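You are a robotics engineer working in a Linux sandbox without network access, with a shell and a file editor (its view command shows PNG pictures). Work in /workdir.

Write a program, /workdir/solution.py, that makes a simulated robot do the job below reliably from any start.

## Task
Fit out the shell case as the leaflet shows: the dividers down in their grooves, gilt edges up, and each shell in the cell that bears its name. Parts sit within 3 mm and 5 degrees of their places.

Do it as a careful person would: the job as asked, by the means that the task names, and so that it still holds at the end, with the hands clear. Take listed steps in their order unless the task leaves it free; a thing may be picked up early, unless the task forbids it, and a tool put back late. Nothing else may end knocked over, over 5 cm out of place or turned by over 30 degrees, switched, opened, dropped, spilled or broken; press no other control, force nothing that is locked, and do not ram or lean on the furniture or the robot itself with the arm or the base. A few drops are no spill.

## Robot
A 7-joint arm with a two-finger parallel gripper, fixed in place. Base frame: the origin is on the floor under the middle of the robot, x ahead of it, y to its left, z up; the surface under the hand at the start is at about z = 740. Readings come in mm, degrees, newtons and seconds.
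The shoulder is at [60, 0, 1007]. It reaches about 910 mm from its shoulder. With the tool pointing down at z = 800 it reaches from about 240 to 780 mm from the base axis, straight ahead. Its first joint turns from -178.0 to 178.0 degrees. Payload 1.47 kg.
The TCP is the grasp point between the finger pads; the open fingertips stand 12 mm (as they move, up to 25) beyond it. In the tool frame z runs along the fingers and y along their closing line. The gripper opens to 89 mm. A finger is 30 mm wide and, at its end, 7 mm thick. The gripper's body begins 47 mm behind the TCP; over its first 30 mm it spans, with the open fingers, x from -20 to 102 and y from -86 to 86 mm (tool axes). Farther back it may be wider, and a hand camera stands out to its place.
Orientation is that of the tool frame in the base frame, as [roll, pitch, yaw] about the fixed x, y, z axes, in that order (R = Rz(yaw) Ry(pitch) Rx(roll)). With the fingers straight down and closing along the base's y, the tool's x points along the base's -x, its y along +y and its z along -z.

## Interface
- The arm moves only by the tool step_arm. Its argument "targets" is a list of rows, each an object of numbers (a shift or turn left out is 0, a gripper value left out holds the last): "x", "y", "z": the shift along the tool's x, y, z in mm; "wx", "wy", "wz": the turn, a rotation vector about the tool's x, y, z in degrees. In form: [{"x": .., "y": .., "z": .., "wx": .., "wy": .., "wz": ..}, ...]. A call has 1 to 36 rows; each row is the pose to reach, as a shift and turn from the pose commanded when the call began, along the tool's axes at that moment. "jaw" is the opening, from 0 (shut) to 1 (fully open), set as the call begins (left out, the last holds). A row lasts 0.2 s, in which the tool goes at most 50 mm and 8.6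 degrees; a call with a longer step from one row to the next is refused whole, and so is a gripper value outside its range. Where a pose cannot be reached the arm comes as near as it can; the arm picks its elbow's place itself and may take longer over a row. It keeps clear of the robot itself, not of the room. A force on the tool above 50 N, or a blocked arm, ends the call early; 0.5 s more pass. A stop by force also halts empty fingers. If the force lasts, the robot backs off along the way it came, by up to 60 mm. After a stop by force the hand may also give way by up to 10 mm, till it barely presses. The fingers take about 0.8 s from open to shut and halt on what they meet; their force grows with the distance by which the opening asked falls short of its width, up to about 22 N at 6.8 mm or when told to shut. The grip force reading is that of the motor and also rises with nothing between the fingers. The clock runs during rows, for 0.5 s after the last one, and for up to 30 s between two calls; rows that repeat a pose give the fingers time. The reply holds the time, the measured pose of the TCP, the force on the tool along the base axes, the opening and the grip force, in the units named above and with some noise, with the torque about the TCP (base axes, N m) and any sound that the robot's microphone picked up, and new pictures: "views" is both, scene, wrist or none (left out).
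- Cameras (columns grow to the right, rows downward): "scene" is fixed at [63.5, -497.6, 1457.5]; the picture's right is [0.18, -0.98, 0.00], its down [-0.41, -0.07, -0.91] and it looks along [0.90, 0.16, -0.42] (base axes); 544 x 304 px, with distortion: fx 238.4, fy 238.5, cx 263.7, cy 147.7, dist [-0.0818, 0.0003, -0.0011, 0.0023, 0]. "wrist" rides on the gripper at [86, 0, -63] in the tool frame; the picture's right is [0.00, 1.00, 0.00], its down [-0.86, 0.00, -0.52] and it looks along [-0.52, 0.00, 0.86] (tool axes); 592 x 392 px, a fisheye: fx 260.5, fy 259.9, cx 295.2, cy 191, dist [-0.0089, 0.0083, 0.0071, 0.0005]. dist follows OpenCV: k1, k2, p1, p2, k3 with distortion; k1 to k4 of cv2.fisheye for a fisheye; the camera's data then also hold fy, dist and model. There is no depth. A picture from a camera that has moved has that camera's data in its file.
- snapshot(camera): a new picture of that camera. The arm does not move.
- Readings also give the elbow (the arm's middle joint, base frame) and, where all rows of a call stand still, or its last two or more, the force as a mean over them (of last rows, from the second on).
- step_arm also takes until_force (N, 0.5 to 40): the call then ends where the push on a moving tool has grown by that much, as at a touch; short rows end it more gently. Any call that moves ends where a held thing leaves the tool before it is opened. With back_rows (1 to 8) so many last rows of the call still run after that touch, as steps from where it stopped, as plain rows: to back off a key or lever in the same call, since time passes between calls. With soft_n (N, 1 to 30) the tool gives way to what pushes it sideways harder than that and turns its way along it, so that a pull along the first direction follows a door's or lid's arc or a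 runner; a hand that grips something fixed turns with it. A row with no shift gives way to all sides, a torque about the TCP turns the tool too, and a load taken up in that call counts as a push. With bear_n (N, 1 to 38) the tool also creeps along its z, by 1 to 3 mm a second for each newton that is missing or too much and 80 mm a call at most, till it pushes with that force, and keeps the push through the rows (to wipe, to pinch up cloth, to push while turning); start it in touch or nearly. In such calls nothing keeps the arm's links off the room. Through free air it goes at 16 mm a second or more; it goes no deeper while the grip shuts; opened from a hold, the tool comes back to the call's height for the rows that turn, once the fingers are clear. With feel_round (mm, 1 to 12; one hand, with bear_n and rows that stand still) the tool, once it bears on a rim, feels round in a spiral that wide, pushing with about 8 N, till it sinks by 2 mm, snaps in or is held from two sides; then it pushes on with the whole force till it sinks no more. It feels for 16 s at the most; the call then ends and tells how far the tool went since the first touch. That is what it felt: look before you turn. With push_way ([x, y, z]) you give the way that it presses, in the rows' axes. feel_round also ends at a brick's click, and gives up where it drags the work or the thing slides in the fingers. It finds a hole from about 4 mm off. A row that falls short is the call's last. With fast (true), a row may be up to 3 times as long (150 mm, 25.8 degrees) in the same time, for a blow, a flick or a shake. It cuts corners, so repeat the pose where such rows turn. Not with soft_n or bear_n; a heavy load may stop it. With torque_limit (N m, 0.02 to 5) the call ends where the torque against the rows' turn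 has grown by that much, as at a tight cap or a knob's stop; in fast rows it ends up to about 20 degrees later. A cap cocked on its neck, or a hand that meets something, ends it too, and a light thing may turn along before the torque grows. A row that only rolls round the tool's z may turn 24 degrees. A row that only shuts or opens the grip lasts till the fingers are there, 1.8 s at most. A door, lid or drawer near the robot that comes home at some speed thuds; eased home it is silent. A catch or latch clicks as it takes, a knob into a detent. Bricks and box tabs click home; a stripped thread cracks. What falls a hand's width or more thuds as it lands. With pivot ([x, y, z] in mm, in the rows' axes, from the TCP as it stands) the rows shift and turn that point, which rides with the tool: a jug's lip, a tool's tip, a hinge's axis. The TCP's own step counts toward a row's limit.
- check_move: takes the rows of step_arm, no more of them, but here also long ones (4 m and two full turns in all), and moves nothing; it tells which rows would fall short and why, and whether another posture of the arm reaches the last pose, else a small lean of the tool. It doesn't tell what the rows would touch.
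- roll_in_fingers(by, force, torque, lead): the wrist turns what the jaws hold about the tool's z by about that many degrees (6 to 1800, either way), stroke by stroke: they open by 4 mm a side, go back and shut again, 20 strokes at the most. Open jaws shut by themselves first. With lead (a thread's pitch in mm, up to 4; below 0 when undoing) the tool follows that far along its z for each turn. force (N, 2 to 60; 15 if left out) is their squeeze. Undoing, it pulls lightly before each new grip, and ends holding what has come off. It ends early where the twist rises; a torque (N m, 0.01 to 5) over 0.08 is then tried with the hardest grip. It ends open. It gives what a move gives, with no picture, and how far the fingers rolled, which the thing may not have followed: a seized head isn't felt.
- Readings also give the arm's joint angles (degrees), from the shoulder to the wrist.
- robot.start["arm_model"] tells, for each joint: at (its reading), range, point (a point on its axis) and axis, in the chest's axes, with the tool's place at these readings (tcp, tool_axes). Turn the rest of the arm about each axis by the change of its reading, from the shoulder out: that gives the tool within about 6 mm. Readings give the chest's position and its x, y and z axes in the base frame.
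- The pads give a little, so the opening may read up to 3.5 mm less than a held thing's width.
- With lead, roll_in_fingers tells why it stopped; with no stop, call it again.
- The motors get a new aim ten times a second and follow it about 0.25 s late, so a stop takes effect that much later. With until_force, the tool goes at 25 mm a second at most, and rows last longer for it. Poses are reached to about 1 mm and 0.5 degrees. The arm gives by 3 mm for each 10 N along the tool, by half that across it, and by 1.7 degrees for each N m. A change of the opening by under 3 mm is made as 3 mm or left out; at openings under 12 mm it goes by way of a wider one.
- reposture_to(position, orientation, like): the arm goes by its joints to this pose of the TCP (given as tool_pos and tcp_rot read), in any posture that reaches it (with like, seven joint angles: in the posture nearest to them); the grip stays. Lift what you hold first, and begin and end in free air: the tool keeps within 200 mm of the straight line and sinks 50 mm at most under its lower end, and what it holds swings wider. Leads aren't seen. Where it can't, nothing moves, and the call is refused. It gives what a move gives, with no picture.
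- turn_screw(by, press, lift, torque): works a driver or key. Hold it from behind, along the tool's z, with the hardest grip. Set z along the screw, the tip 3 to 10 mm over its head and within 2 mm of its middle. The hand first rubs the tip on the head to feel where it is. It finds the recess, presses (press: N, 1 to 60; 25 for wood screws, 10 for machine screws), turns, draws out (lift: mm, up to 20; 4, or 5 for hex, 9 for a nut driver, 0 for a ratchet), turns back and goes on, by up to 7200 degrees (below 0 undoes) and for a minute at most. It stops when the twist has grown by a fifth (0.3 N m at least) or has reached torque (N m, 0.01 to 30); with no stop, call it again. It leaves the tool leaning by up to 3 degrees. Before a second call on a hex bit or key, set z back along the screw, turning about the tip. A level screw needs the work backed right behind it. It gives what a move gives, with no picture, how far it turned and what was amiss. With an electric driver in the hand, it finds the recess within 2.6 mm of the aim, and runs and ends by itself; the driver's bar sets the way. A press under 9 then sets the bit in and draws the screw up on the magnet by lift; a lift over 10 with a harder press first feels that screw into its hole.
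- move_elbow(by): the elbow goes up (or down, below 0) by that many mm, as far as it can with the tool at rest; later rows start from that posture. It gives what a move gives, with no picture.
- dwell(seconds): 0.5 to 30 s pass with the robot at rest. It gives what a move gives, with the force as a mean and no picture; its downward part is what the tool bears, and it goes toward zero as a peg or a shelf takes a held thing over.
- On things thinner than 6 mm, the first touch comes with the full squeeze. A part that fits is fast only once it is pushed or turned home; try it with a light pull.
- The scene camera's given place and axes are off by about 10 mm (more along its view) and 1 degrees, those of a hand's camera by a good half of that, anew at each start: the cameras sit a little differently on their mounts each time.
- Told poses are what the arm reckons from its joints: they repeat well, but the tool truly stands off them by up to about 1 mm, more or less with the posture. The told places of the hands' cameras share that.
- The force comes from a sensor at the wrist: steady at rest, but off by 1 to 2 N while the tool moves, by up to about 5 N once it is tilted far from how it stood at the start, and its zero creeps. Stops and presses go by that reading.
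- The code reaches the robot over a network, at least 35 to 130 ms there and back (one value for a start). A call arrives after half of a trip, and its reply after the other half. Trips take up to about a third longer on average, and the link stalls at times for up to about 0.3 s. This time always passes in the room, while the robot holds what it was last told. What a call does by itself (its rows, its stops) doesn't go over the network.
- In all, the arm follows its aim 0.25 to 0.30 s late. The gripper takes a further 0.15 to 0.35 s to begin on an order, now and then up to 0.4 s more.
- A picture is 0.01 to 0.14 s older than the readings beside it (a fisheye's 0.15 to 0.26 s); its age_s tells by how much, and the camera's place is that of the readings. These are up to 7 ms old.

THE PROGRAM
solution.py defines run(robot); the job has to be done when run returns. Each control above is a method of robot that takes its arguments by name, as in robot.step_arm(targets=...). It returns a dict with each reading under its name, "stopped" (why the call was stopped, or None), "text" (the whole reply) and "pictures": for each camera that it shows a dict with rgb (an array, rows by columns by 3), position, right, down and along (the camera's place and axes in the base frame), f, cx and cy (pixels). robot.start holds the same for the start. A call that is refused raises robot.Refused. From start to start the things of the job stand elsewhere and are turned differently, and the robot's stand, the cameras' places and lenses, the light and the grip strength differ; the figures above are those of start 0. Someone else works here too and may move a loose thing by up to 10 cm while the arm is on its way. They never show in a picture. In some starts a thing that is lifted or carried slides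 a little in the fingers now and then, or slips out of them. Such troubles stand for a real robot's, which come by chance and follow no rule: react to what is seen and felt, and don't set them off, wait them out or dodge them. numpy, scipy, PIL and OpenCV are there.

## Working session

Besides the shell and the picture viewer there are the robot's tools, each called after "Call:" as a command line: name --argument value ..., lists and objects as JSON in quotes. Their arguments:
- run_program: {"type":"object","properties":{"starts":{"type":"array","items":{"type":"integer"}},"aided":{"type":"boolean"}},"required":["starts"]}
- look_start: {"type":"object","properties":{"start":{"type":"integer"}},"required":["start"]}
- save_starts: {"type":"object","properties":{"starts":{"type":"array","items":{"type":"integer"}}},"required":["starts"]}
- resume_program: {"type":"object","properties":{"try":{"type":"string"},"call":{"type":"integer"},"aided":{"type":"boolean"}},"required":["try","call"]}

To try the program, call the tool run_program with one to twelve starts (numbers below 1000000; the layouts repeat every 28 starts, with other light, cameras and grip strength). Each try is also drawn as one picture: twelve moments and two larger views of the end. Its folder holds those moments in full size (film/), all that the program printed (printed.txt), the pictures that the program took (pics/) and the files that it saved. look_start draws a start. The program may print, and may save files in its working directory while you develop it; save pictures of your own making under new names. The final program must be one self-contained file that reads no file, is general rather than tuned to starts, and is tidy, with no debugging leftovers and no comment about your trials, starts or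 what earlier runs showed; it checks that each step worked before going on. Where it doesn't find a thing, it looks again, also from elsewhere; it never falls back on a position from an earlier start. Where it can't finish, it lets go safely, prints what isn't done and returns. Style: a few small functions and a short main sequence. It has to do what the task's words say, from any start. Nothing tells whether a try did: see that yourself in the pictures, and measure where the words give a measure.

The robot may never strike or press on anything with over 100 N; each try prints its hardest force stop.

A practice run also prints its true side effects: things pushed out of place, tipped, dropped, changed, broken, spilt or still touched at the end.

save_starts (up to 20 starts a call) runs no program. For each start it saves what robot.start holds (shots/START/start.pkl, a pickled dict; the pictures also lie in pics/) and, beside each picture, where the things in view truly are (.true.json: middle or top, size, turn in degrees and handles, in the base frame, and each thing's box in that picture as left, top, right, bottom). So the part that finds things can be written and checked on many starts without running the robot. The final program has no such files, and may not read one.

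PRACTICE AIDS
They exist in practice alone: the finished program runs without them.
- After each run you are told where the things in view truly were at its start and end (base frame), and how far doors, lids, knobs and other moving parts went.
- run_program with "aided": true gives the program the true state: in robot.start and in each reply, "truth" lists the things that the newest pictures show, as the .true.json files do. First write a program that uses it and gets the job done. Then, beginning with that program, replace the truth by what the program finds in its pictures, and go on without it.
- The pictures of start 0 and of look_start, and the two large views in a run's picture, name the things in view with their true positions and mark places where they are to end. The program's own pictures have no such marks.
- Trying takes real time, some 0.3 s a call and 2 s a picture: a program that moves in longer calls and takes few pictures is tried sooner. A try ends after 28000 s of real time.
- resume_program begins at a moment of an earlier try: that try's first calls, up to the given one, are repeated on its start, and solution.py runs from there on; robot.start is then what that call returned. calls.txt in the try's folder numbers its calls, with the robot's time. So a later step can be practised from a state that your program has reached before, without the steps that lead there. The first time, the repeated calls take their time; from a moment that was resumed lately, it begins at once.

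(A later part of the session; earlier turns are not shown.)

```bash
cd /workdir && cat src/d_div.py src/e_shellsee.py
```

```text
# ---------------------------------------------------------------- the dividers

HALF_LENGTH = {"long": 122.5, "short": 104.5}
GROOVES = [("long", pose_of(0, 34.5, 0)), ("long", pose_of(0, -34.5, 0)),
           ("short", pose_of(40.5, 0, 0, 90)), ("short", pose_of(-40.5, 0, 0, 90))]
GILT = (0.5, 0.5, -1)
DIVIDER_GAP = 28.0


def divider_pattern(kind):
    half = HALF_LENGTH[kind]
    pattern = [(GOLD, 0.6, patch(half, 0))]
    for side in (-1, 1):
        pattern += [(GOLD, -0.3, patch(half, 0, y=9 * side)),
                    (GOLD, 0.2, patch(6, 0, x=(half - 9) * side)),
                    (GOLD, -0.2, patch(6, 1, x=(half + 10) * side))]
    return pattern


def divider_edges(kind):
    """The outline of the gilt edge, which the notches cut into three on a long divider."""
    half = HALF_LENGTH[kind]
    edges = []
    for start, end in np.reshape([-half, *[-44, -37, 37, 44] * (kind == "long"), half], (-1, 2)):
        edges += [edge((start + 3, y, 0), (end - 3, y, 0), (0, -y / 3, 0), GILT) for y in (-3, 3)]
        edges += [edge((x, -1, 0), (x, 1, 0), (inward, 0, 0), GILT)
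                  for x, inward in ((start, 1), (end, -1))]
    return lambda eye: np.concatenate(edges)


def measure_divider(view, kind, near):
    """The pose of the middle of the gilt edge, if a divider of this kind stands near there."""
    score, rough = search(view, divider_pattern(kind), near, (30, 12), 1.5, np.arange(-3, 3.1, 0.75))
    if score > 0.25:
        share, pose = fit([view], divider_edges(kind), rough, LEVEL, (8, 5, 3))
        if share > 0.7:
            return pose
    return None


def spot_rack(view, case):
    """Roughly the pose of one of the dividers that stand outside the case."""
    def outside(points):
        return np.any(np.abs(to_local(case, points)[..., :2]) > OUTSIDE, axis=-1)
    score, line = search(view, divider_pattern("short"), *WHOLE_TABLE, 3, range(0, 180, 2), outside)
    return line if score > 0.35 else None


def racked_dividers(bench):
    """The kinds and poses of the dividers in the rack, whose slots are 48 mm apart."""
    line = bench.seek("the rack", lambda view: spot_rack(view, bench.case), bench.rack)
    view, found = bench.look_down(line, 240), []
    line = search(view, divider_pattern("short"), line, (30, 24), 2, range(-8, 9))[1]
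    for slot in range(-3, 4):
        for kind in HALF_LENGTH:
            pose = measure_divider(view, kind, moved(line, left=48 * slot))
            if pose is not None and np.any(np.abs(to_local(bench.case, pose[:3])[:2]) > OUTSIDE):
                found.append((kind, pose))
                break
    return found


def divider_grips():
    """Tool poses in a divider's frame, the handiest first."""
    grips = []
    for offset, pitch in itertools.product((0, 8, -8, -20, -30, -45, -60), range(15, 41, 5)):
        lean = pose_of(offset, 0, -23 if offset > -50 else -17, 0, pitch)
        grip = compose(lean + 15 * np.sin(np.radians(pitch)) * UP, tip_length(6) * UP)
        grips.append((abs(pitch - 20) + abs(offset) / 3, grip))
    return [grip for _, grip in sorted(grips, key=lambda item: item[0])]


def gripping_poses(bench, divider, grip, obstacles=()):
    """The tool poses that hold a divider so, from either end, and that leave room to lift it."""
    poses = [unwound(compose(moved(divider, turn=turn), grip)) for turn in (0, 180)]
    poses.sort(key=lambda pose: abs(pose[3] - azimuth(pose)))
    return [pose for pose in poses if bench.allows(pose) and bench.allows(pose + 60 * UP)
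            and clearance(pose, 14, obstacles) > 2]


def plan_divider(bench, kind, divider, groove):
    """A grip that suits both the rack and the groove, and the tool pose at the rack; or None."""
    around = walls(bench.case, False) + walls(bench.case)[6:] * (kind == "short")
    for grip in divider_grips():
        picks = gripping_poses(bench, divider, grip)
        if picks and gripping_poses(bench, compose(bench.case, groove), grip, around):
            return grip, picks[0]
    return None


# ---------------------------------------------------------------- the shells

def arc(half_x, half_y, angles, x=0.0, y=0.0):
    return heading(np.array(angles)).T * [half_x, half_y] + [x, y]


def mirrored(*half):
    return np.r_[half, np.array(half[::-1]) * [1, -1]]


def fivefold(*points):
    return np.concatenate([np.array(points) @ [heading(a), heading(a + 90)] for a in range(0, 360, 72)])


class Shell:
    """A kind of shell, in the frame in which the leaflet shows it.

    Level is the height of its outline. Where the outline fits in several turns, the light marks
    (or dark ones, with a contrast of -1) tell them apart.
    """

    def __init__(self, name, cell, colour, height, level, outline, turns=1, marks=(), contrast=1):
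        self.name, self.cell, self.height, self.level = name, CELL * cell, height, level
        self.turns, self.marks, self.contrast = turns, np.array(marks), contrast
        self.colour = np.float32(colour)
        ring = np.r_[outline, outline[:1]]
        along = np.r_[0, np.cumsum(np.linalg.norm(np.diff(ring, axis=0), axis=1))]
        steps = np.linspace(0, along[-1], 72, endpoint=False)
        self.outline = np.c_[tuple(np.interp(steps, along, ring[:, i]) for i in (0, 1)) + (0 * steps,)]
        self.inward = unit(np.cross(UP[:3], np.gradient(self.outline, axis=0)))
        self.inward *= -np.sign(np.sum(self.inward * self.outline))
        self.paint = paint(tint(self.colour), (0.12 + 0.2 * (name == "starfish"), 0.13, 0.6))

    def pattern(self, like):
        body = np.concatenate([self.outline * size for size in (0.3, 0.55, 0.7, 0.85)])
        return [(like, 1, body), (like, -0.7, self.outline - 4 * self.inward)]

    def against(self, ground):
        """A function that tells the shell (1) from this ground (0), in light or shadow."""
        way = unit(self.colour - (self.colour @ unit(ground)) * unit(ground))
        full = min(0.7 * unit(self.colour) @ way, 0.28)
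        return lambda rgb: np.clip(rgb @ way / (np.linalg.norm(rgb, axis=-1) + 20) / full, 0, 1)


ROUND = range(0, 360, 10)
SHELLS = [
    Shell("scallop", (-1, 1), (220, 148, 160), 15, 2, mirrored(
        (24.3, 14.7), (18, 15), (15.3, 13), (2, 27.3), (-6, 26.8), (-13.7, 23.3), (-20.2, 16.3),
        (-23.7, 8), (-24.5, 1))[:, ::-1]),
    Shell("whelk", (0, 1), (205, 142, 80), 27, 13, mirrored(
        (-29.3, 0.7), (-12, 6.7), (3.5, 14), (12.5, 15), (16, 11), (20, 10), (29.3, 0.5))),
    Shell("cockle", (1, 1), (165, 149, 111), 19, 3, arc(21.9, 23.9, ROUND), 360, np.concatenate(
        [arc(21.7 * f, 23.7 * f, range(3, 360, 12), y=14.5 * (1 - f)) for f in (0.6, 0.7, 0.8, 0.9)])),
    Shell("cowrie", (-1, 0), (88, 58, 44), 20, 8, mirrored(
        (-23.7, 3), (-21, 8.5), (-15.3, 12.7), (-7, 15.3), (2, 15), (13.3, 12), (19.3, 8), (23.8, 2)),
        2, [(-20, 5.5), (9, 9.5), (9, 0), (-16, 7), (14.5, 7.5), (-2, 7), (-8.5, -2), (19, -3.5)]),
    Shell("starfish", (0, 0), (155, 42, 32), 14, 3, fivefold((21.3, -4), (27.5, 0), (21.3, 4), (10.2, 7.4)),
          5, [(-14.6, 12.2), (15, 0.4), (4.8, -8.6), (-13.2, 6.2), (8.8, -2), (-0.8, 8.6), (9.2, -17.2)]),
    Shell("moon snail", (1, 0), (160, 176, 190), 21, 6, arc(19.9, 19.9, ROUND), 360, np.r_[
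        arc(16.2, 16.2, range(86, 168, 4)), arc(11, 11, range(232, 360, 8), x=2)], -1),
    Shell("turret", (-1, -1), (210, 203, 128), 18, 9, mirrored(
        (-31.5, 1), (-30.3, 3.3), (-26.5, 5.3), (-23.5, 9.3), (-20.5, 10.3), (18, 3.5), (31.5, 0.7))),
    Shell("urchin", (0, -1), (135, 172, 128), 22, 8, arc(20.9, 20.9, ROUND), 360, np.r_[
        fivefold(*np.concatenate([arc(r, r, (3, 21)) for r in (11, 14, 17)])),
        [(15.5, 11.6), (-0.7, -19.6), (19.1, -3.8), (1.7, 8.4), (-5.3, -18), (12.5, -7.4),
         (-15.3, -7.6), (7.5, 12.4)]]),
    Shell("olive", (1, -1), (122, 100, 165), 20, 10, mirrored(
        (-25.8, 1), (-24.3, 3.7), (-16.7, 8), (-3.5, 10.5), (8, 11), (15.7, 9), (18.5, 5), (25.8, 0.5))),
]


def settle(view, shell, solid, pose):
    """Lay the outline evenly on the edge of the solid patch; gives the share that fits, and pose."""
    soft = cv2.GaussianBlur(solid(view.colours(grid(pose, 44, 44, 0.5))), (0, 0), 2.6)

    def misses(change):
        places = (to_world(pose_of(*change[:2], 0, change[2]), shell.outline)[:, 1::-1] + 44) * 2
        return np.r_[ndimage.map_coordinates(soft, places.T, order=1) - 0.6 - change[3], change / 50]

    best = optimize.least_squares(misses, np.zeros(4), loss="cauchy", f_scale=0.12)
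    even = (np.abs(best.fun[:-4]) < 0.17).mean() * (abs(best.x[3]) < 0.23)
    return even, moved(pose, *best.x[:2], turn=best.x[2])


def turn_by_marks(view, shell, pose):
    """Of the turns that the outline allows, the one in which the shell's marks show best."""
    shade = np.log(view.colours(grid(pose, 32, 32, 0.25))[..., 1] + 12)
    detail = cv2.GaussianBlur(shade, (0, 0), 1.5) - cv2.GaussianBlur(shade, (0, 0), 8)
    turns = np.arange(0, 360, 360 / shell.turns)
    marks = np.stack([shell.marks @ [heading(turn), heading(turn + 90)] for turn in turns])
    scores = [shell.contrast * sample(detail, (marks + shift[:2] + 32) * 4).mean(axis=1)
              for shift in patch(1, 1, step=0.5)]
    return moved(pose, turn=turns[np.max(scores, axis=0).argmax()])


def measure_shell(view, shell, near, reach=16):
    """The shell's pose, if it lies near there; near is at the height of what it lies on."""
    score, pose = search(view, shell.pattern(shell.paint), near + shell.level * UP, (reach, reach),
                         2, range(0, 360, 15))
    around = view.colours(grid(pose, 36, 36, 3)).reshape(-1, 3)
    solid = shell.against(np.average(around, axis=0, weights=CLOTH(around) + FELT(around) + 1e-9))
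    rims = [(solid, side, shell.outline + 1.5 * side * shell.inward) for side in (1, -1)]
    pose = search(view, shell.pattern(solid) + rims, pose, (6, 6), 0.5, range(0, 360, 4))[1]
    share, pose = settle(view, shell, solid, pose)
    if shell.turns > 1:
        pose = turn_by_marks(view, shell, pose)
    return score, share, pose - shell.level * UP


def spot_shell(view, shell, allowed=None):
    pattern = shell.pattern(shell.paint) + [(CLOTH, 0.5, border(38, 38))]
    area, half = WHOLE_TABLE
    return search(view, pattern, area - 25 * UP, half, 3, range(0, 360 // shell.turns, 20), allowed)
```

```bash
cd /workdir && cat src/x_up.py src/x_ins.py src/x_grip.py src/dev.py lib.py ds.py tr.py
```

```text
def start_up(robot):
    bench = Bench(robot)
    views = [bench.look_from(p) for p in STATIONS[:2]]
    bench.leaflet = bench.seek("the leaflet", spot_leaflet, views=views[::-1])
    bench.case = bench.seek("the case", spot_case, views=views[::-1])
    calibrate(bench)
    return bench
def start_up(robot):
    bench = Bench(robot)
    views = [bench.look_from(p) for p in STATIONS[:2]]
    bench.leaflet = bench.seek("the leaflet", spot_leaflet, views=views[::-1])
    bench.case = bench.seek("the case", spot_case, views=views[::-1])
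    calibrate(bench)
    return bench
def run(robot):
    np.set_printoptions(precision=2, suppress=True, linewidth=200)
    bench = start_up(robot); arm = bench.arm
    print('case', bench.case, 'mount', arm.mount, 'leaf', bench.leaflet)
    for kind, groove in GROOVES:
        D = racked_dividers(bench); bench.rack = D[0][1]
        div = max([p for k, p in D if k == kind], key=lambda p: distance(p, SHOULDER))
        grip, pick = plan_divider(bench, kind, div, groove)
        print(len(D), kind, div, grip, pick)
        arm.open_to(DIVIDER_GAP + 20)
        v = bench.look_from(pick + 60 * UP)
        d2 = measure_divider(v, kind, div); print('again', d2)
        div = div if d2 is None else d2
        pick = gripping_poses(bench, div, grip)[0]
        arm.open_to(DIVIDER_GAP)
        arm.go(pick + 30 * UP); arm.go(pick, 10)
        arm.open_to(0)
        held = compose(inverse(arm.pose), div); held[3] = wrap(held[3], 180)
        held = inverse(grip)
        arm.go(pick + 15 * UP, 5); arm.go(pick + 60 * UP, 15)
        def measure():
            v = arm.look()
            sh, p = fit([v], divider_edges(kind), compose(v.tool, held), [4, 2, 4, 1, 2, 0], (10, 5, 3))
            h = compose(inverse(v.tool), p); print(' held', round(sh, 2), compose(grip, h), arm.gap)
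            return v, h
        measure()
        put = gripping_poses(bench, compose(bench.case, groove), grip)[0]
        arm.travel(put + 45 * UP, CRUISE)
        for up in (45, 33):
            v, held = measure(); c0 = bench.case
            print(' case', sees_case(bench, v), bench.case - c0)
            seat = compose(bench.case, groove); now = compose(v.tool, held); seat[3] = now[3] + wrap(seat[3] - now[3], 180)
            print(' off', compose(inverse(seat), now))
            put = compose(seat, inverse(held))
            arm.go(put + 33 * UP, 10)
        for up in (31, 29, 28, 27, 26, 25, 23, 20, 17, 15, 14, 13, 12, 10, 6, 3, 1, 0, -1):
            arm.follow([put + up * UP] * 4)
            off = compose(inverse(seat), compose(arm.pose, held))
            R = axes(seat)
            print('  ', up, off, np.array(arm.reply['force']) @ R, np.array(arm.reply['ft_torque']) @ R)
            if np.linalg.norm(arm.reply['force']) > 10: break
        measure()
        arm.open_to(14); arm.go(put + 60 * UP, 15); arm.open_to(FULL_GAP)
        v = find_case(bench)
        p = measure_divider(v, kind, compose(bench.case, groove))
        print(' seated', None if p is None else compose(inverse(compose(bench.case, groove)), p))
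def start_up(robot):
    bench = Bench(robot)
    views = [bench.look_from(p) for p in STATIONS[:2]]
    bench.leaflet = bench.seek("the leaflet", spot_leaflet, views=views[::-1])
    bench.case = bench.seek("the case", spot_case, views=views[::-1])
    calibrate(bench)
    return bench
def width(shell, turn):
    s = shell.outline[:, :2] @ heading(turn + 90)
    a = shell.outline[:, :2] @ heading(turn)
    return s.max() - s.min(), (s.max() + s.min()) / 2, (a[s.argmax()] + a[s.argmin()]) / 2
def run(robot):
    np.set_printoptions(precision=1, suppress=True, linewidth=200)
    bench = start_up(robot); arm = bench.arm
    views = [bench.look_from(p) for p in STATIONS[1:]]
    S = {s.name: s for s in SHELLS}
    home = pose_of(500, -400, TABLE)
    for name, tests in (
        ('scallop', [('g', 90, 0, 20)] * 3 + [('g', 90, 0, 29)] * 2 + [('g', t, 0, 0) for t in (75, 60, 45, 30, 15, 0)] + [('g', 90, 20, 0), ('g', 90, 30, 0), ('g', 45, 25, 0), ('g', 0, 25, 0), ('d', 0, 0, 0), ('d', 0, 0, 10), ('d', 0, 25, 0)]),
        ('starfish', [('g', 90, 0, 20)] * 3 + [('g', 0, 0, 29)] * 2 + [('g', 0, 20, 0), ('g', 0, 30, 0), ('g', 90, 25, 0), ('d', 0, 0, 0), ('d', 0, 0, 10), ('d', 0, 25, 0)]),
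        ('cockle', [('g', 90, 30, 0), ('d', 0, 25, 0)]), ('moon snail', [('g', 90, 30, 0)])):
        sh = S[name]; p = best_of(spot_shell(v, sh) for v in views)[1]; p[2] = TABLE
        p = measure_shell(bench.look_down(p, 170), sh, p)[2]
        for mode, turn, pitch, drop in tests:
            if mode == 'g':
                w, c, a = width(sh, turn)
                if name == 'starfish':
                    w += 2.5; a = 8
                g = moved(moved(p, turn=turn), a, c)
                g = min((unwound(moved(g, turn=t)) for t in (0, 180)), key=lambda q: abs(q[3] - azimuth(q)))
                if pitch: g = compose(moved(g, -2) + pose_of(0, 0, 0, 0, pitch), pose_of(15, 0, 0))
                g = compose(g, tip_length(w) * UP); g = moved(g, 0, -1.2)
                if not bench.allows(g): print(name, turn, pitch, 'unreachable'); continue
                arm.open_to(w + 8); arm.travel(g + 35 * UP, 830); arm.go(g + 4 * UP, 12)
                extra = (tip_length(w) - tip_length(arm.gap)) * np.cos(np.radians(pitch))
                hit = arm.slide(g - (extra + 3) * UP, 1.5, until_force=3)
                z = arm.pose[2] + extra - g[2]; g[2] += z
                arm.go(g - 0.8 * UP); arm.open_to(w - 9); g1 = arm.gap; f = arm.reply['force']
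                arm.slide(g + 30 * UP, 12); arm.look(); g2 = arm.gap
                if g2 > w - 7: arm.slide(g + (drop + .5) * UP, 8)
                arm.open_to(w + 4); arm.go(g + 45 * UP, 20)
                info = f'w {w:.1f} touch {hit} {z:.1f} gap {g1} {g2} F {f}'
            else:
                g = compose(pose_of(*p[:2], TABLE + sh.height, azimuth(p), pitch), pose_of(15 * (pitch > 0), 0, tip_length(8)))
                arm.open_to(8); arm.travel(g + 20 * UP, 830); arm.go(g + 5 * UP, 12)
                hit = arm.slide(g - 8 * UP, 1.5, until_force=2.5); f = arm.reply['force']; z = arm.pose[2] - g[2]
                here = arm.pose - 1.2 * UP; arm.go(here); f = arm.reply['force']
                arm.go(moved(here, -5 if not pitch else -30, 0, 0, drop), 2.5); f2 = arm.reply['force']; arm.go(arm.aim + 30 * UP, 10)
                info = f'touch {hit} {z:.1f} F {f} {f2}'
            arm.open_to(89)
            sc, share, q = measure_shell(bench.look_down(p, 170), sh, p, 40); d = compose(inverse(p), q); d[3] = wrap(d[3])
            lv = g * [1, 1, 1, 1, 0, 0]
            print(name, (mode, turn, pitch, drop), info, 'tool shift', to_local(lv, q[:3])[:2] - to_local(lv, p[:3])[:2], round(d[3], 1), round(share, 2)); p = q

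# ---- development hooks
import pickle, traceback
LOG = []
KNOWN={'stopped','text','t','tool_pos','tcp_rot','force','ft_torque','finger_gap','grip_force','joint angles','elbow','chest position','chest axes','pictures','truth','mean force',"joints allow a turn about the tool's z of",'arm_model'}
class Spy:
    def __init__(s, robot):
        s._r = robot; s.start = robot.start; s.Refused = robot.Refused; s.n = 0; s.out = open('calls_log.txt', 'w')
        LOG.append(('start', robot.start))
    def __getattr__(s, name):
        f = getattr(s._r, name)
        def g(**kw):
            r = f(**kw); s.n += 1
            st = [x.name for x in traceback.extract_stack()[:-1] if x.name not in ('follow', 'g', 'go', 'slide')]
            st = st[st.index('_run') + 1:] if '_run' in st else st[-3:]
            if 'tool_pos' in r:
                print(s.n, r['t'], '>'.join(st[-3:]), np.round(measured_pose(r), 1).tolist(), 'F', r['force'], r['ft_torque'], 'g', r['finger_gap'], r['grip_force'], 'j', [round(j) for j in r['joint angles']], {k: v for k, v in kw.items() if k not in ('targets', 'views')}, (r['stopped'] or '')[:60], [(k[:40], str(v)[:90]) for k, v in r.items() if k not in KNOWN and not k.startswith('stopped')] or '', file=s.out, flush=True)
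            if r.get('pictures'): LOG.append(((s.n, st), r))
            return r
        return g
_run = run
def run(robot):
    try:
        _run(Spy(robot))
    finally:
        pickle.dump(LOG, open('log.pkl', 'wb'))
import glob
for f in sorted(glob.glob('src/[a-w]_*.py')): exec(compile(open(f).read(),f,'exec'))
from ds import *
np.set_printoptions(precision=2,suppress=True,linewidth=200)
Z=np.zeros(6)
def tpose(r,name,z=None):
    t=[q for q in r['truth'] if name in q['name']][0]
    return pose_of(*t['centre'][:2],t['centre'][2] if z is None else z,t['yaw'])
import pickle,glob,numpy as np,cv2
from mont import mont
STARTS=[1,2,3,4,5,7,9,13,15,17,25,27]
def log(s,run='007'): return pickle.load(open(f'runs/{run}_start{s}/log.pkl','rb'))
def pics(L,tag): return [r for t,r in L if t!='start' and tag in t[1]]
def save(name,ims,cols): cv2.imwrite(f'view/{name}.png',mont([np.clip(i,0,255).astype(np.uint8) if i.ndim==3 else cv2.cvtColor(np.clip(i,0,255).astype(np.uint8),cv2.COLOR_GRAY2RGB) for i in ims],cols)[...,::-1])
def alltruth(L):
    T={}
    for t,r in L:
        for q in r.get('truth',[]): T.setdefault(q['name'],q)
    return T
import json,pickle,numpy as np
def truth(s):
    out={}
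    for c in ('wrist','scene'):
        for t in json.load(open(f'shots/{s}/pics/000_{c}.true.json'))['things']:
            out[(t['name'],tuple(t['centre']))]=t
    return list(out.values())
if __name__=='__main__':
  sizes={}
  for s in range(28):
    T=truth(s); d=pickle.load(open(f'shots/{s}/start.pkl','rb'))
    print(s,d['tool_pos'],d['tcp_rot'],len(T),[ (t['name'][:13],t['centre'],t['yaw']) for t in T if t['name'] in('shell case','divider block')])
    for t in T: sizes.setdefault(t['name'],set()).add(tuple(t['size'])+tuple(t['foot_top_z']))
    P=np.array([t['centre'] for t in T if 'small' in t['name']])
    D=np.linalg.norm(P[:,None,:2]-P[None,:,:2],axis=2)+np.eye(len(P))*999
    print('    shells',P.min(0)[:2],P.max(0)[:2],'r',r.min().round(),r.max().round(),'mind',D.min().round())
  for k,v in sizes.items(): print(k,v)
```

```bash
cd /workdir && cat runs/008_start1/printed.txt | head -150 && cat runs/011_start1/printed.txt; ls view start0/pics runs/011_start1
```

```text
case [568.52 155.74 774.   172.88  -0.     0.  ] mount [-0.84  3.36 -4.47 -0.66 -0.01  0.24] leaf [817. 151. 740.   4.   0.   0.]
4 long [578.88 491.65 774.     4.54  -0.     0.  ] [-6.46  0.    5.    0.   15.    0.  ] [572.43 491.14 779.     4.54  15.    -0.  ]
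again [579.21 491.62 774.     4.49  -0.     0.  ]
 held 1.0 [ 0.25 -1.12 -1.68  0.04  0.18  0.  ] 5.9
 held 1.0 [ 0.46 -0.83 -1.92  0.08  2.22  0.  ] 5.9
 case True [-0.08  0.01  0.   -0.    0.    0.  ]
 off [ 0.52 -0.66 42.92  0.07  2.52 -0.1 ]
 held 1.0 [ 0.29 -0.81 -3.49  0.12  3.21 -0.  ] 5.9
 case True [-0.26 -0.    0.   -0.01  0.    0.  ]
 off [-0.48  0.36 31.45  0.09  1.01  0.2 ]
   31 [-0.26  0.48 30.93  0.15 -0.09  0.01] [ 0.25 -0.37 -0.1 ] [0.05 0.05 0.01]
   29 [-0.19  0.68 29.03  0.05 -0.09  0.01] [ 0.36 -0.46 -0.2 ] [0.05 0.08 0.  ]
   28 [-0.25  0.38 27.73  0.15 -0.09  0.01] [ 0.26 -0.47 -0.1 ] [0.06 0.06 0.01]
   27 [-0.63  0.23 26.73  0.15 -0.09  0.01] [ 0.22 -0.17  0.  ] [0.02 0.05 0.  ]
   26 [-0.35  0.37 25.63  0.15 -0.09  0.01] [ 0.33 -0.26  0.1 ] [0.04 0.07 0.01]
   25 [-0.32  0.17 24.63  0.15 -0.09  0.01] [ 0.26 -0.47  0.  ] [0.07 0.06 0.03]
   23 [-0.26  0.48 23.43  0.15 -0.09  0.01] [ 0.14 -0.29  0.1 ] [0.06 0.04 0.02]
   20 [-0.42  0.16 20.43  0.15 -0.09  0.01] [ 0.43 -0.25  0.1 ] [0.03 0.08 0.02]
   17 [-0.46  0.46 17.33  0.15 -0.09  0.01] [ 0.15 -0.38 -0.1 ] [0.05 0.03 0.02]
   15 [ 0.13  0.22 16.    0.05 -0.39  0.01] [ 2.54 -0.19  1.8 ] [0.03 0.21 0.01]
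   14 [ 0.37  0.54 14.36  0.13  0.11 -0.09] [ 2.32 -0.01  1.  ] [0.01 0.08 0.01]
   13 [ 0.29  0.33 12.96  0.13  0.11 -0.09] [ 1.02 -0.07  0.3 ] [0.02 0.05 0.  ]
   12 [ 0.39  0.33 11.86  0.03  0.11 -0.09] [ 0.62 -0.12  0.  ] [0.03 0.05 0.  ]
   10 [ 0.38  0.43  9.66  0.03  0.11 -0.09] [ 0.36 -0.46  0.1 ] [0.07 0.05 0.01]
   6 [ 0.58  0.46  6.06  0.13  0.11 -0.09] [ 0.26 -0.47 -0.1 ] [0.07 0.03 0.02]
   3 [ 0.42  0.34  3.28  0.13  0.31 -0.09] [ 0.48 -0.64  0.6 ] [0.07 0.02 0.02]
   1 [0.43 0.64 2.21 0.05 0.61 0.  ] [-0.5  -0.87  3.2 ] [ 0.09 -0.15 -0.01]
   0 [0.64 0.57 1.21 0.05 0.61 0.  ] [-1.   -0.83  3.1 ] [ 0.08 -0.21 -0.01]
   -1 [0.58 0.36 0.92 0.05 0.71 0.  ] [ 0.24 -0.27  2.9 ] [ 0.07 -0.21  0.02]
 held 1.0 [ 0.35 -1.05 -1.47  0.16  2.74 -0.  ] 5.9
 seated [ 0.51 -0.53  0.   -0.07 -0.    0.  ]
2 long [582.33 443.14 774.     4.64  -0.     0.  ] [-8.54  0.    5.6   0.   20.    0.  ] [573.82 442.45 779.6    4.64  20.     0.  ]
again [582.83 443.19 774.     4.59  -0.     0.  ]
 held 0.5 [ 0.18 -0.85 -4.84  0.05 -0.13  0.  ] 5.9
 held 1.0 [ 0.68 -1.01  0.53  0.17  0.19  0.  ] 5.9
 case True [ 0.1  -0.15  0.    0.03  0.    0.  ]
 off [ 0.74 -0.75 44.95  0.13  0.29 -0.19]
 held 1.0 [ 0.81 -0.87  0.44  0.16  0.36  0.  ] 5.9
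 case True [-0.07 -0.14  0.   -0.03  0.    0.  ]
 off [ 0.03  0.13 33.26  0.14  0.46 -0.19]
   31 [ 0.19  0.2  31.09  0.17  0.06  0.19] [ 0.31 -0.87  0.  ] [0.11 0.05 0.05]
   29 [ 0.26  0.51 28.91  0.17  0.16  0.19] [ 0.26 -0.47 -0.1 ] [0.06 0.05 0.03]
   28 [ 0.34  0.62 28.09  0.17  0.06  0.19] [ 0.47 -0.55  0.3 ] [0.06 0.1  0.04]
   27 [ 0.24  0.6  26.79  0.17  0.06  0.19] [ 0.45 -0.35  0.2 ] [0.04 0.09 0.03]
   26 [ 0.34  0.62 25.59  0.17  0.06  0.19] [ 0.58 -0.63 -0.1 ] [0.08 0.1  0.03]
   25 [ 0.05  0.48 24.69  0.17  0.06  0.19] [ 0.55 -0.33 -0.2 ] [0.04 0.1  0.01]
   23 [ 0.34  0.62 23.49  0.17  0.06  0.19] [ 0.66 -0.42 -0.2 ] [0.04 0.11 0.02]
   20 [ 0.57  0.44 20.61  0.17  0.16  0.19] [ 0.36 -0.46 -0.2 ] [0.05 0.06 0.03]
   17 [ 0.55  0.54 17.39  0.17  0.06  0.19] [ 0.89 -0.69 -0.2 ] [0.08 0.13 0.03]
   15 [ 0.46  0.43 15.09  0.17  0.06  0.19] [ 0.78 -0.61  0.  ] [0.07 0.13 0.03]
   14 [ 0.47  0.43 14.21  0.17  0.16  0.19] [ 0.74 -0.31 -0.2 ] [0.05 0.12 0.02]
   13 [ 0.48  0.33 12.91  0.17  0.16  0.19] [ 0.65 -0.32 -0.2 ] [0.05 0.1  0.02]
   12 [ 0.46  0.53 12.01  0.17  0.16  0.19] [ 0.53 -0.24 -0.2 ] [0.05 0.09 0.02]
   10 [0.46 0.43 9.99 0.17 0.06 0.19] [ 0.27 -0.57  0.  ] [0.1  0.04 0.04]
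   6 [0.1  0.18 5.61 0.17 0.16 0.19] [ 0.48 -0.64 -0.3 ] [0.11 0.08 0.03]
   3 [-0.03  0.35  3.39  0.07  0.06  0.19] [ 0.48 -0.64  0.  ] [0.11 0.08 0.03]
   1 [-0.03  0.35  1.11  0.07  0.16  0.19] [ 0.81 -0.81 -0.1 ] [0.13 0.12 0.03]
   0 [-0.06  0.57  0.09  0.17  0.06  0.19] [ 0.89 -0.69 -0.2 ] [0.1  0.13 0.03]
   -1 [ 0.16  0.58 -0.28  0.07  0.26  0.19] [ 1.22 -0.86  1.2 ] [0.11 0.02 0.07]
 held 1.0 [ 0.78 -1.21  1.01  0.08  0.56  0.  ] 5.9
 seated [ 0.27  0.07  0.    0.2  -0.    0.  ]
2 short [585.97 394.74 774.     4.68  -0.     0.  ] [-8.54  0.    5.6   0.   20.    0.  ] [577.45 394.05 779.6    4.68  20.     0.  ]
again [586.4  394.82 774.     4.64  -0.     0.  ]
 held 1.0 [ 2.91 -0.87 -7.37 -0.05  0.75 -0.  ] 5.9
 held 0.0 [ 0.01 -1.03  0.27  0.2  -0.02 -0.  ] 5.9
 case True [ 0.35 -0.3   0.    0.03  0.    0.  ]
 off [ 0.22 -0.7  45.68  0.19  0.08  0.19]
 held 0.0 [ 0.01 -0.9   0.2   0.18  0.04 -0.  ] 5.9
 case True [-0.04  0.04  0.   -0.04  0.    0.  ]
 off [-0.23  0.04 33.62  0.22  0.14  0.19]
   31 [-0.44  0.11 31.82  0.22  0.14  0.19] [-0.73 -0.6  -0.4 ] [ 0.09 -0.11  0.04]
   29 [-0.2  -0.16 29.42  0.22  0.14  0.19] [-0.46 -0.36 -0.6 ] [ 0.05 -0.09  0.02]
   28 [-0.43  0.02 28.32  0.22  0.14  0.19] [-0.66 -0.38 -0.2 ] [ 0.05 -0.08  0.03]
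   27 [-0.03 -0.03 27.69  0.28 -0.06  0.09] [ 1.09 -0.67  1.1 ] [0.08 0.01 0.05]
   26 [ 0.14 -0.02 27.16  0.18 -0.26  0.1 ] [ 1.05 -0.37  2.6 ] [0.06 0.15 0.02]
   25 [ 0.36 -0.08 26.56  0.28 -0.26  0.1 ] [0.91 0.01 3.3 ] [0.04 0.14 0.01]
   23 [ 0.47 -0.07 26.18  0.28 -0.16  0.09] [0.17 1.84 6.7 ] [ 0.07  0.12 -0.01]
   20 [ 1.24  0.13 22.26  0.28 -0.26  0.1 ] [ 1.64 -0.2   2.8 ] [0.02 0.15 0.01]
   17 [ 1.37 -0.14 18.86  0.32 -0.26  0.19] [2.21 0.08 2.8 ] [ 0.06  0.16 -0.02]
   15 [ 1.56  0.07 17.28  0.28 -0.16  0.09] [2.62 0.03 3.2 ] [0.02 0.11 0.  ]
   14 [ 1.57 -0.05 17.08  0.25 -0.16  0.  ] [2.41 0.91 5.6 ] [ 0.04  0.09 -0.04]
   13 [ 1.79 -0.14 16.99  0.15 -0.06  0.  ] [2.42 0.81 5.6 ] [ 0.05  0.06 -0.06]
   12 [ 1.77  0.39 12.26  0.22  0.44  0.19] [ 2.15 -1.04  0.3 ] [ 0.07 -0.22 -0.01]
   10 [ 1.41  0.04 11.36  0.22  0.44  0.19] [1.31 0.77 2.7 ] [ 0.07 -0.29  0.  ]
   6 [ 1.26 -0.18 10.39  0.28  0.64  0.09] [1.49 1.8  7.2 ] [ 0.09 -0.27 -0.09]
   3 [ 0.88 -0.35  5.81  0.18  0.74  0.09] [1.25 1.27 4.5 ] [ 0.06 -0.46 -0.03]
   1 [ 0.69 -0.39  3.82  0.08  0.84  0.09] [1.4  1.69 5.2 ] [ 0.03 -0.47 -0.05]
   0 [ 0.8  -0.46  2.41  0.12  0.74  0.18] [-0.34  1.87  4.2 ] [ 0.   -0.43 -0.04]
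   -1 [ 0.39 -0.41  1.51  0.12  0.74  0.18] [-0.13  1.8   4.2 ] [-0.01 -0.42 -0.04]
 held 0.0 [ 0.02 -1.16  0.58  0.08 -0.    0.  ] 5.9
 seated [ 0.51  0.31  0.   -0.01 -0.    0.  ]
1 short [590.42 346.55 774.     4.9   -0.     0.  ] [-8.54  0.    5.6   0.   20.    0.  ] [581.91 345.82 779.6    4.9   20.     0.  ]
again [590.32 346.72 774.     4.86  -0.     0.  ]
 held 1.0 [ 1.97 -0.71 -8.58  0.05  2.35 -0.  ] 5.9
 held 0.0 [ 0.01 -0.78  0.02  0.19 -0.13  0.  ] 5.9
 case True [ 0.07 -0.98  0.    0.06  0.    0.  ]
 off [ 1.21 -0.62 45.52  0.12 -0.13 -0.  ]
 held 0.0 [ 0.01 -0.91  0.09  0.23 -0.16  0.  ] 5.9
 case True [ 0.01 -0.02  0.    0.01  0.    0.  ]
 off [ 0.5   0.27 33.49  0.12 -0.16 -0.09]
   31 [ 0.54 -0.01 31.39  0.16 -0.16  0.  ] [ 0.02 -0.2  -0.9 ] [ 0.01 -0.04  0.02]
   29 [ 0.6   0.28 29.29  0.12 -0.16 -0.09] [-0.1  -0.01 -0.6 ] [-0.01 -0.04  0.01]
   28 [ 0.53  0.07 28.29  0.12 -0.16 -0.09] [-0.07 -0.21 -0.4 ] [ 0.02 -0.02  0.01]
   27 [ 0.53  0.07 28.29  0.12 -0.16 -0.09] [ 0.   0.  -0.7] [ 0.   -0.02  0.  ]
   26 [ 0.54 -0.01 27.19  0.22 -0.16 -0.09] [ 0.57 -0.53 -0.3 ] [ 0.06 -0.    0.04]
   25 [ 0.83  0.03 26.68  0.22 -0.26 -0.09] [ 1.46 -0.42  1.2 ] [0.05 0.1  0.03]
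   23 [ 1.32  0.07 24.06  0.12 -0.36 -0.09] [ 1.96 -0.36  0.3 ] [-0.01 -0.1   0.01]
   20 [ 1.18 -0.24 20.91  0.16 -0.06 -0.  ] [ 2.31  0.08 -0.3 ] [ 0.01 -0.11 -0.01]
   17 [ 0.96 -0.16 17.99  0.16 -0.16  0.  ] [ 0.82 -0.1  -0.2 ] [-0.01 -0.05  0.01]
   15 [ 1.09 -0.36 16.01  0.06 -0.06 -0.  ] [2.22 0.78 0.  ] [ 0.03 -0.06 -0.07]
   14 [ 1.11  0.26 15.49  0.22 -0.16 -0.09] [ 2.58 -0.49  0.3 ] [ 0.03 -0.01  0.04]
   13 [ 1.16 -0.14 14.49  0.16 -0.16  0.  ] [2.68 0.33 0.2 ] [ 0.05 -0.02 -0.04]
   12 [ 1.16 -0.14 13.69  0.16 -0.16  0.  ] [ 0.89  0.11 -0.2 ] [ 0.02 -0.02 -0.01]
   10 [ 1.06 -0.15 11.19  0.16 -0.16  0.  ] [ 0.2   0.02 -0.6 ] [ 0.03 -0.05 -0.01]
   6 [ 1.18 -0.24  7.11  0.16 -0.06 -0.  ] [ 0.24 -0.27 -0.7 ] [ 0.05 -0.    0.01]
   3 [ 1.26 -0.12  4.09  0.16 -0.16  0.  ] [ 0.04 -0.3  -0.6 ] [ 0.06 -0.02  0.02]
   1 [ 1.26 -0.12  1.89  0.16 -0.16  0.  ] [ 0.   0.  -0.3] [ 0.02 -0.01  0.  ]
   0 [ 1.27 -0.04  1.32  0.12  0.04 -0.09] [ 0.01 -0.1   0.2 ] [ 0.02 -0.08 -0.01]
   -1 [ 1.29 -0.03  0.95  0.16  0.24 -0.  ] [-0.53  0.24  1.5 ] [ 0.03 -0.23 -0.02]
 held 0.0 [ 0.01 -0.96  0.22  0.14 -0.06 -0.  ] 5.9
 seated [ 0.34  0.08  0.    0.17 -0.    0.  ]
scallop ('g', 90, 0, 20) w 54.3 touch True -0.0 gap 54.9 54.9 F [0.2, -0.1, 1.9] tool shift [-3.6 -1. ] 3.7 0.94
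scallop ('g', 90, 0, 20) w 54.3 touch True 0.1 gap 54.3 54.3 F [-0.6, -0.3, 3.0] tool shift [ 3.3 -0.6] 5.7 0.96
scallop ('g', 90, 0, 20) w 54.3 touch True 0.1 gap 54.9 54.9 F [0.6, 0.2, 1.8] tool shift [ 1.5 -0.7] 3.7 0.97
scallop ('g', 90, 0, 29) w 54.3 touch True -0.0 gap 54.3 54.3 F [1.5, 0.6, 2.5] tool shift [-0.  -0.9] 4.9 0.97
scallop ('g', 90, 0, 29) w 54.3 touch True 0.2 gap 54.3 54.3 F [-0.8, -0.1, 2.8] tool shift [-2.3 -2.1] 5.8 0.94
scallop ('g', 75, 0, 0) w 53.8 touch True -0.0 gap 52.9 52.9 F [-0.5, -0.3, 2.6] tool shift [ 0.  -2.5] 0.0 0.99
scallop ('g', 60, 0, 0) w 51.5 touch True 0.1 gap 51.5 51.5 F [-0.5, -0.6, 2.6] tool shift [-0.7 -1.9] -1.3 0.97
scallop ('g', 45, 0, 0) w 53.4 touch True 0.0 gap 52.4 52.4 F [0.5, 0.5, 2.9] tool shift [-1.4 -2.4] -1.1 0.94
scallop ('g', 30, 0, 0) w 53.8 touch True -0.0 gap 53.2 53.2 F [-0.6, -0.2, 2.4] tool shift [-0.1 -1.1] 0.6 0.97
scallop ('g', 15, 0, 0) w 52.0 touch True -0.1 gap 50.7 50.7 F [-0.2, -0.7, 3.1] tool shift [-0.  -1.3] 0.4 0.97
scallop ('g', 0, 0, 0) w 48.8 touch True 0.0 gap 46.5 46.5 F [-0.1, 0.0, 2.6] tool shift [-0.6  0.3] 0.4 0.96
scallop ('g', 90, 20, 0) w 54.3 touch True 0.1 gap 54.3 54.3 F [1.6, -1.1, 1.9] tool shift [ 0.4 -2.3] -0.0 0.97
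scallop ('g', 90, 30, 0) w 54.3 touch True 0.2 gap 54.3 54.3 F [0.1, -0.5, 2.3] tool shift [ 0.4 -1.9] -0.2 0.97
scallop 45 25 unreachable
scallop ('g', 0, 25, 0) w 48.8 touch True 0.0 gap 42.3 42.3 F [-0.6, -1.1, 4.1] tool shift [-1.4  0.3] -0.5 0.96
scallop ('d', 0, 0, 0) touch True -0.4 F [-0.4, 0.0, 2.1] [0.9, -0.2, 2.6] tool shift [-5.   0.2] 0.7 0.97
scallop ('d', 0, 0, 10) touch True -0.4 F [-0.3, 0.3, 2.0] [0.7, 0.1, 2.3] tool shift [-5.6  0. ] 7.7 0.97
scallop ('d', 0, 25, 0) touch True -0.5 F [0.3, -0.7, 2.0] [0.6, -0.5, 3.0] tool shift [-30.6   0.4] 0.1 0.93
starfish 90 0 unreachable
starfish 90 0 unreachable
starfish 90 0 unreachable
starfish 0 0 unreachable
starfish 0 0 unreachable
starfish ('g', 0, 20, 0) w 53.6 touch True 0.3 gap 54.0 54.0 F [-0.1, -0.5, 2.3] tool shift [-0.5 -1.7] -1.8 1.0
starfish 0 30 unreachable
starfish 90 25 unreachable
starfish ('d', 0, 0, 0) touch True -1.8 F [-0.8, 0.0, 2.5] [0.8, 0.3, 2.5] tool shift [-4.8 -1.3] -0.2 0.97
starfish ('d', 0, 0, 10) touch True -2.1 F [0.3, -0.3, 1.6] [1.1, -0.2, 2.5] tool shift [-3.7 -0.7] 1.4 0.97
starfish ('d', 0, 25, 0) touch True -2.0 F [0.4, -0.6, 1.5] [0.2, -0.6, -0.1] tool shift [-5.7 -1.3] 0.4 0.99
cockle 90 30 unreachable
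cockle ('d', 0, 25, 0) touch True -1.3 F [0.2, -1.4, 3.5] [0.4, -1.0, 0.0] tool shift [0.3 3.4] -0.5 1.0
moon snail ('g', 90, 30, 0) w 39.8 touch True 0.1 gap 39.2 39.2 F [-0.2, -0.1, 2.3] tool shift [-0.5 -1.5] -1.2 1.0
runs/011_start1:
calls.txt
calls_log.txt
film
film.png
log.pkl
pics
printed.txt
solution.py

start0/pics:
000_scene.json
000_scene.png
000_wrist.json
000_wrist.png

view:
a.png
b.png
m0.png
m1.png
m2.png
```

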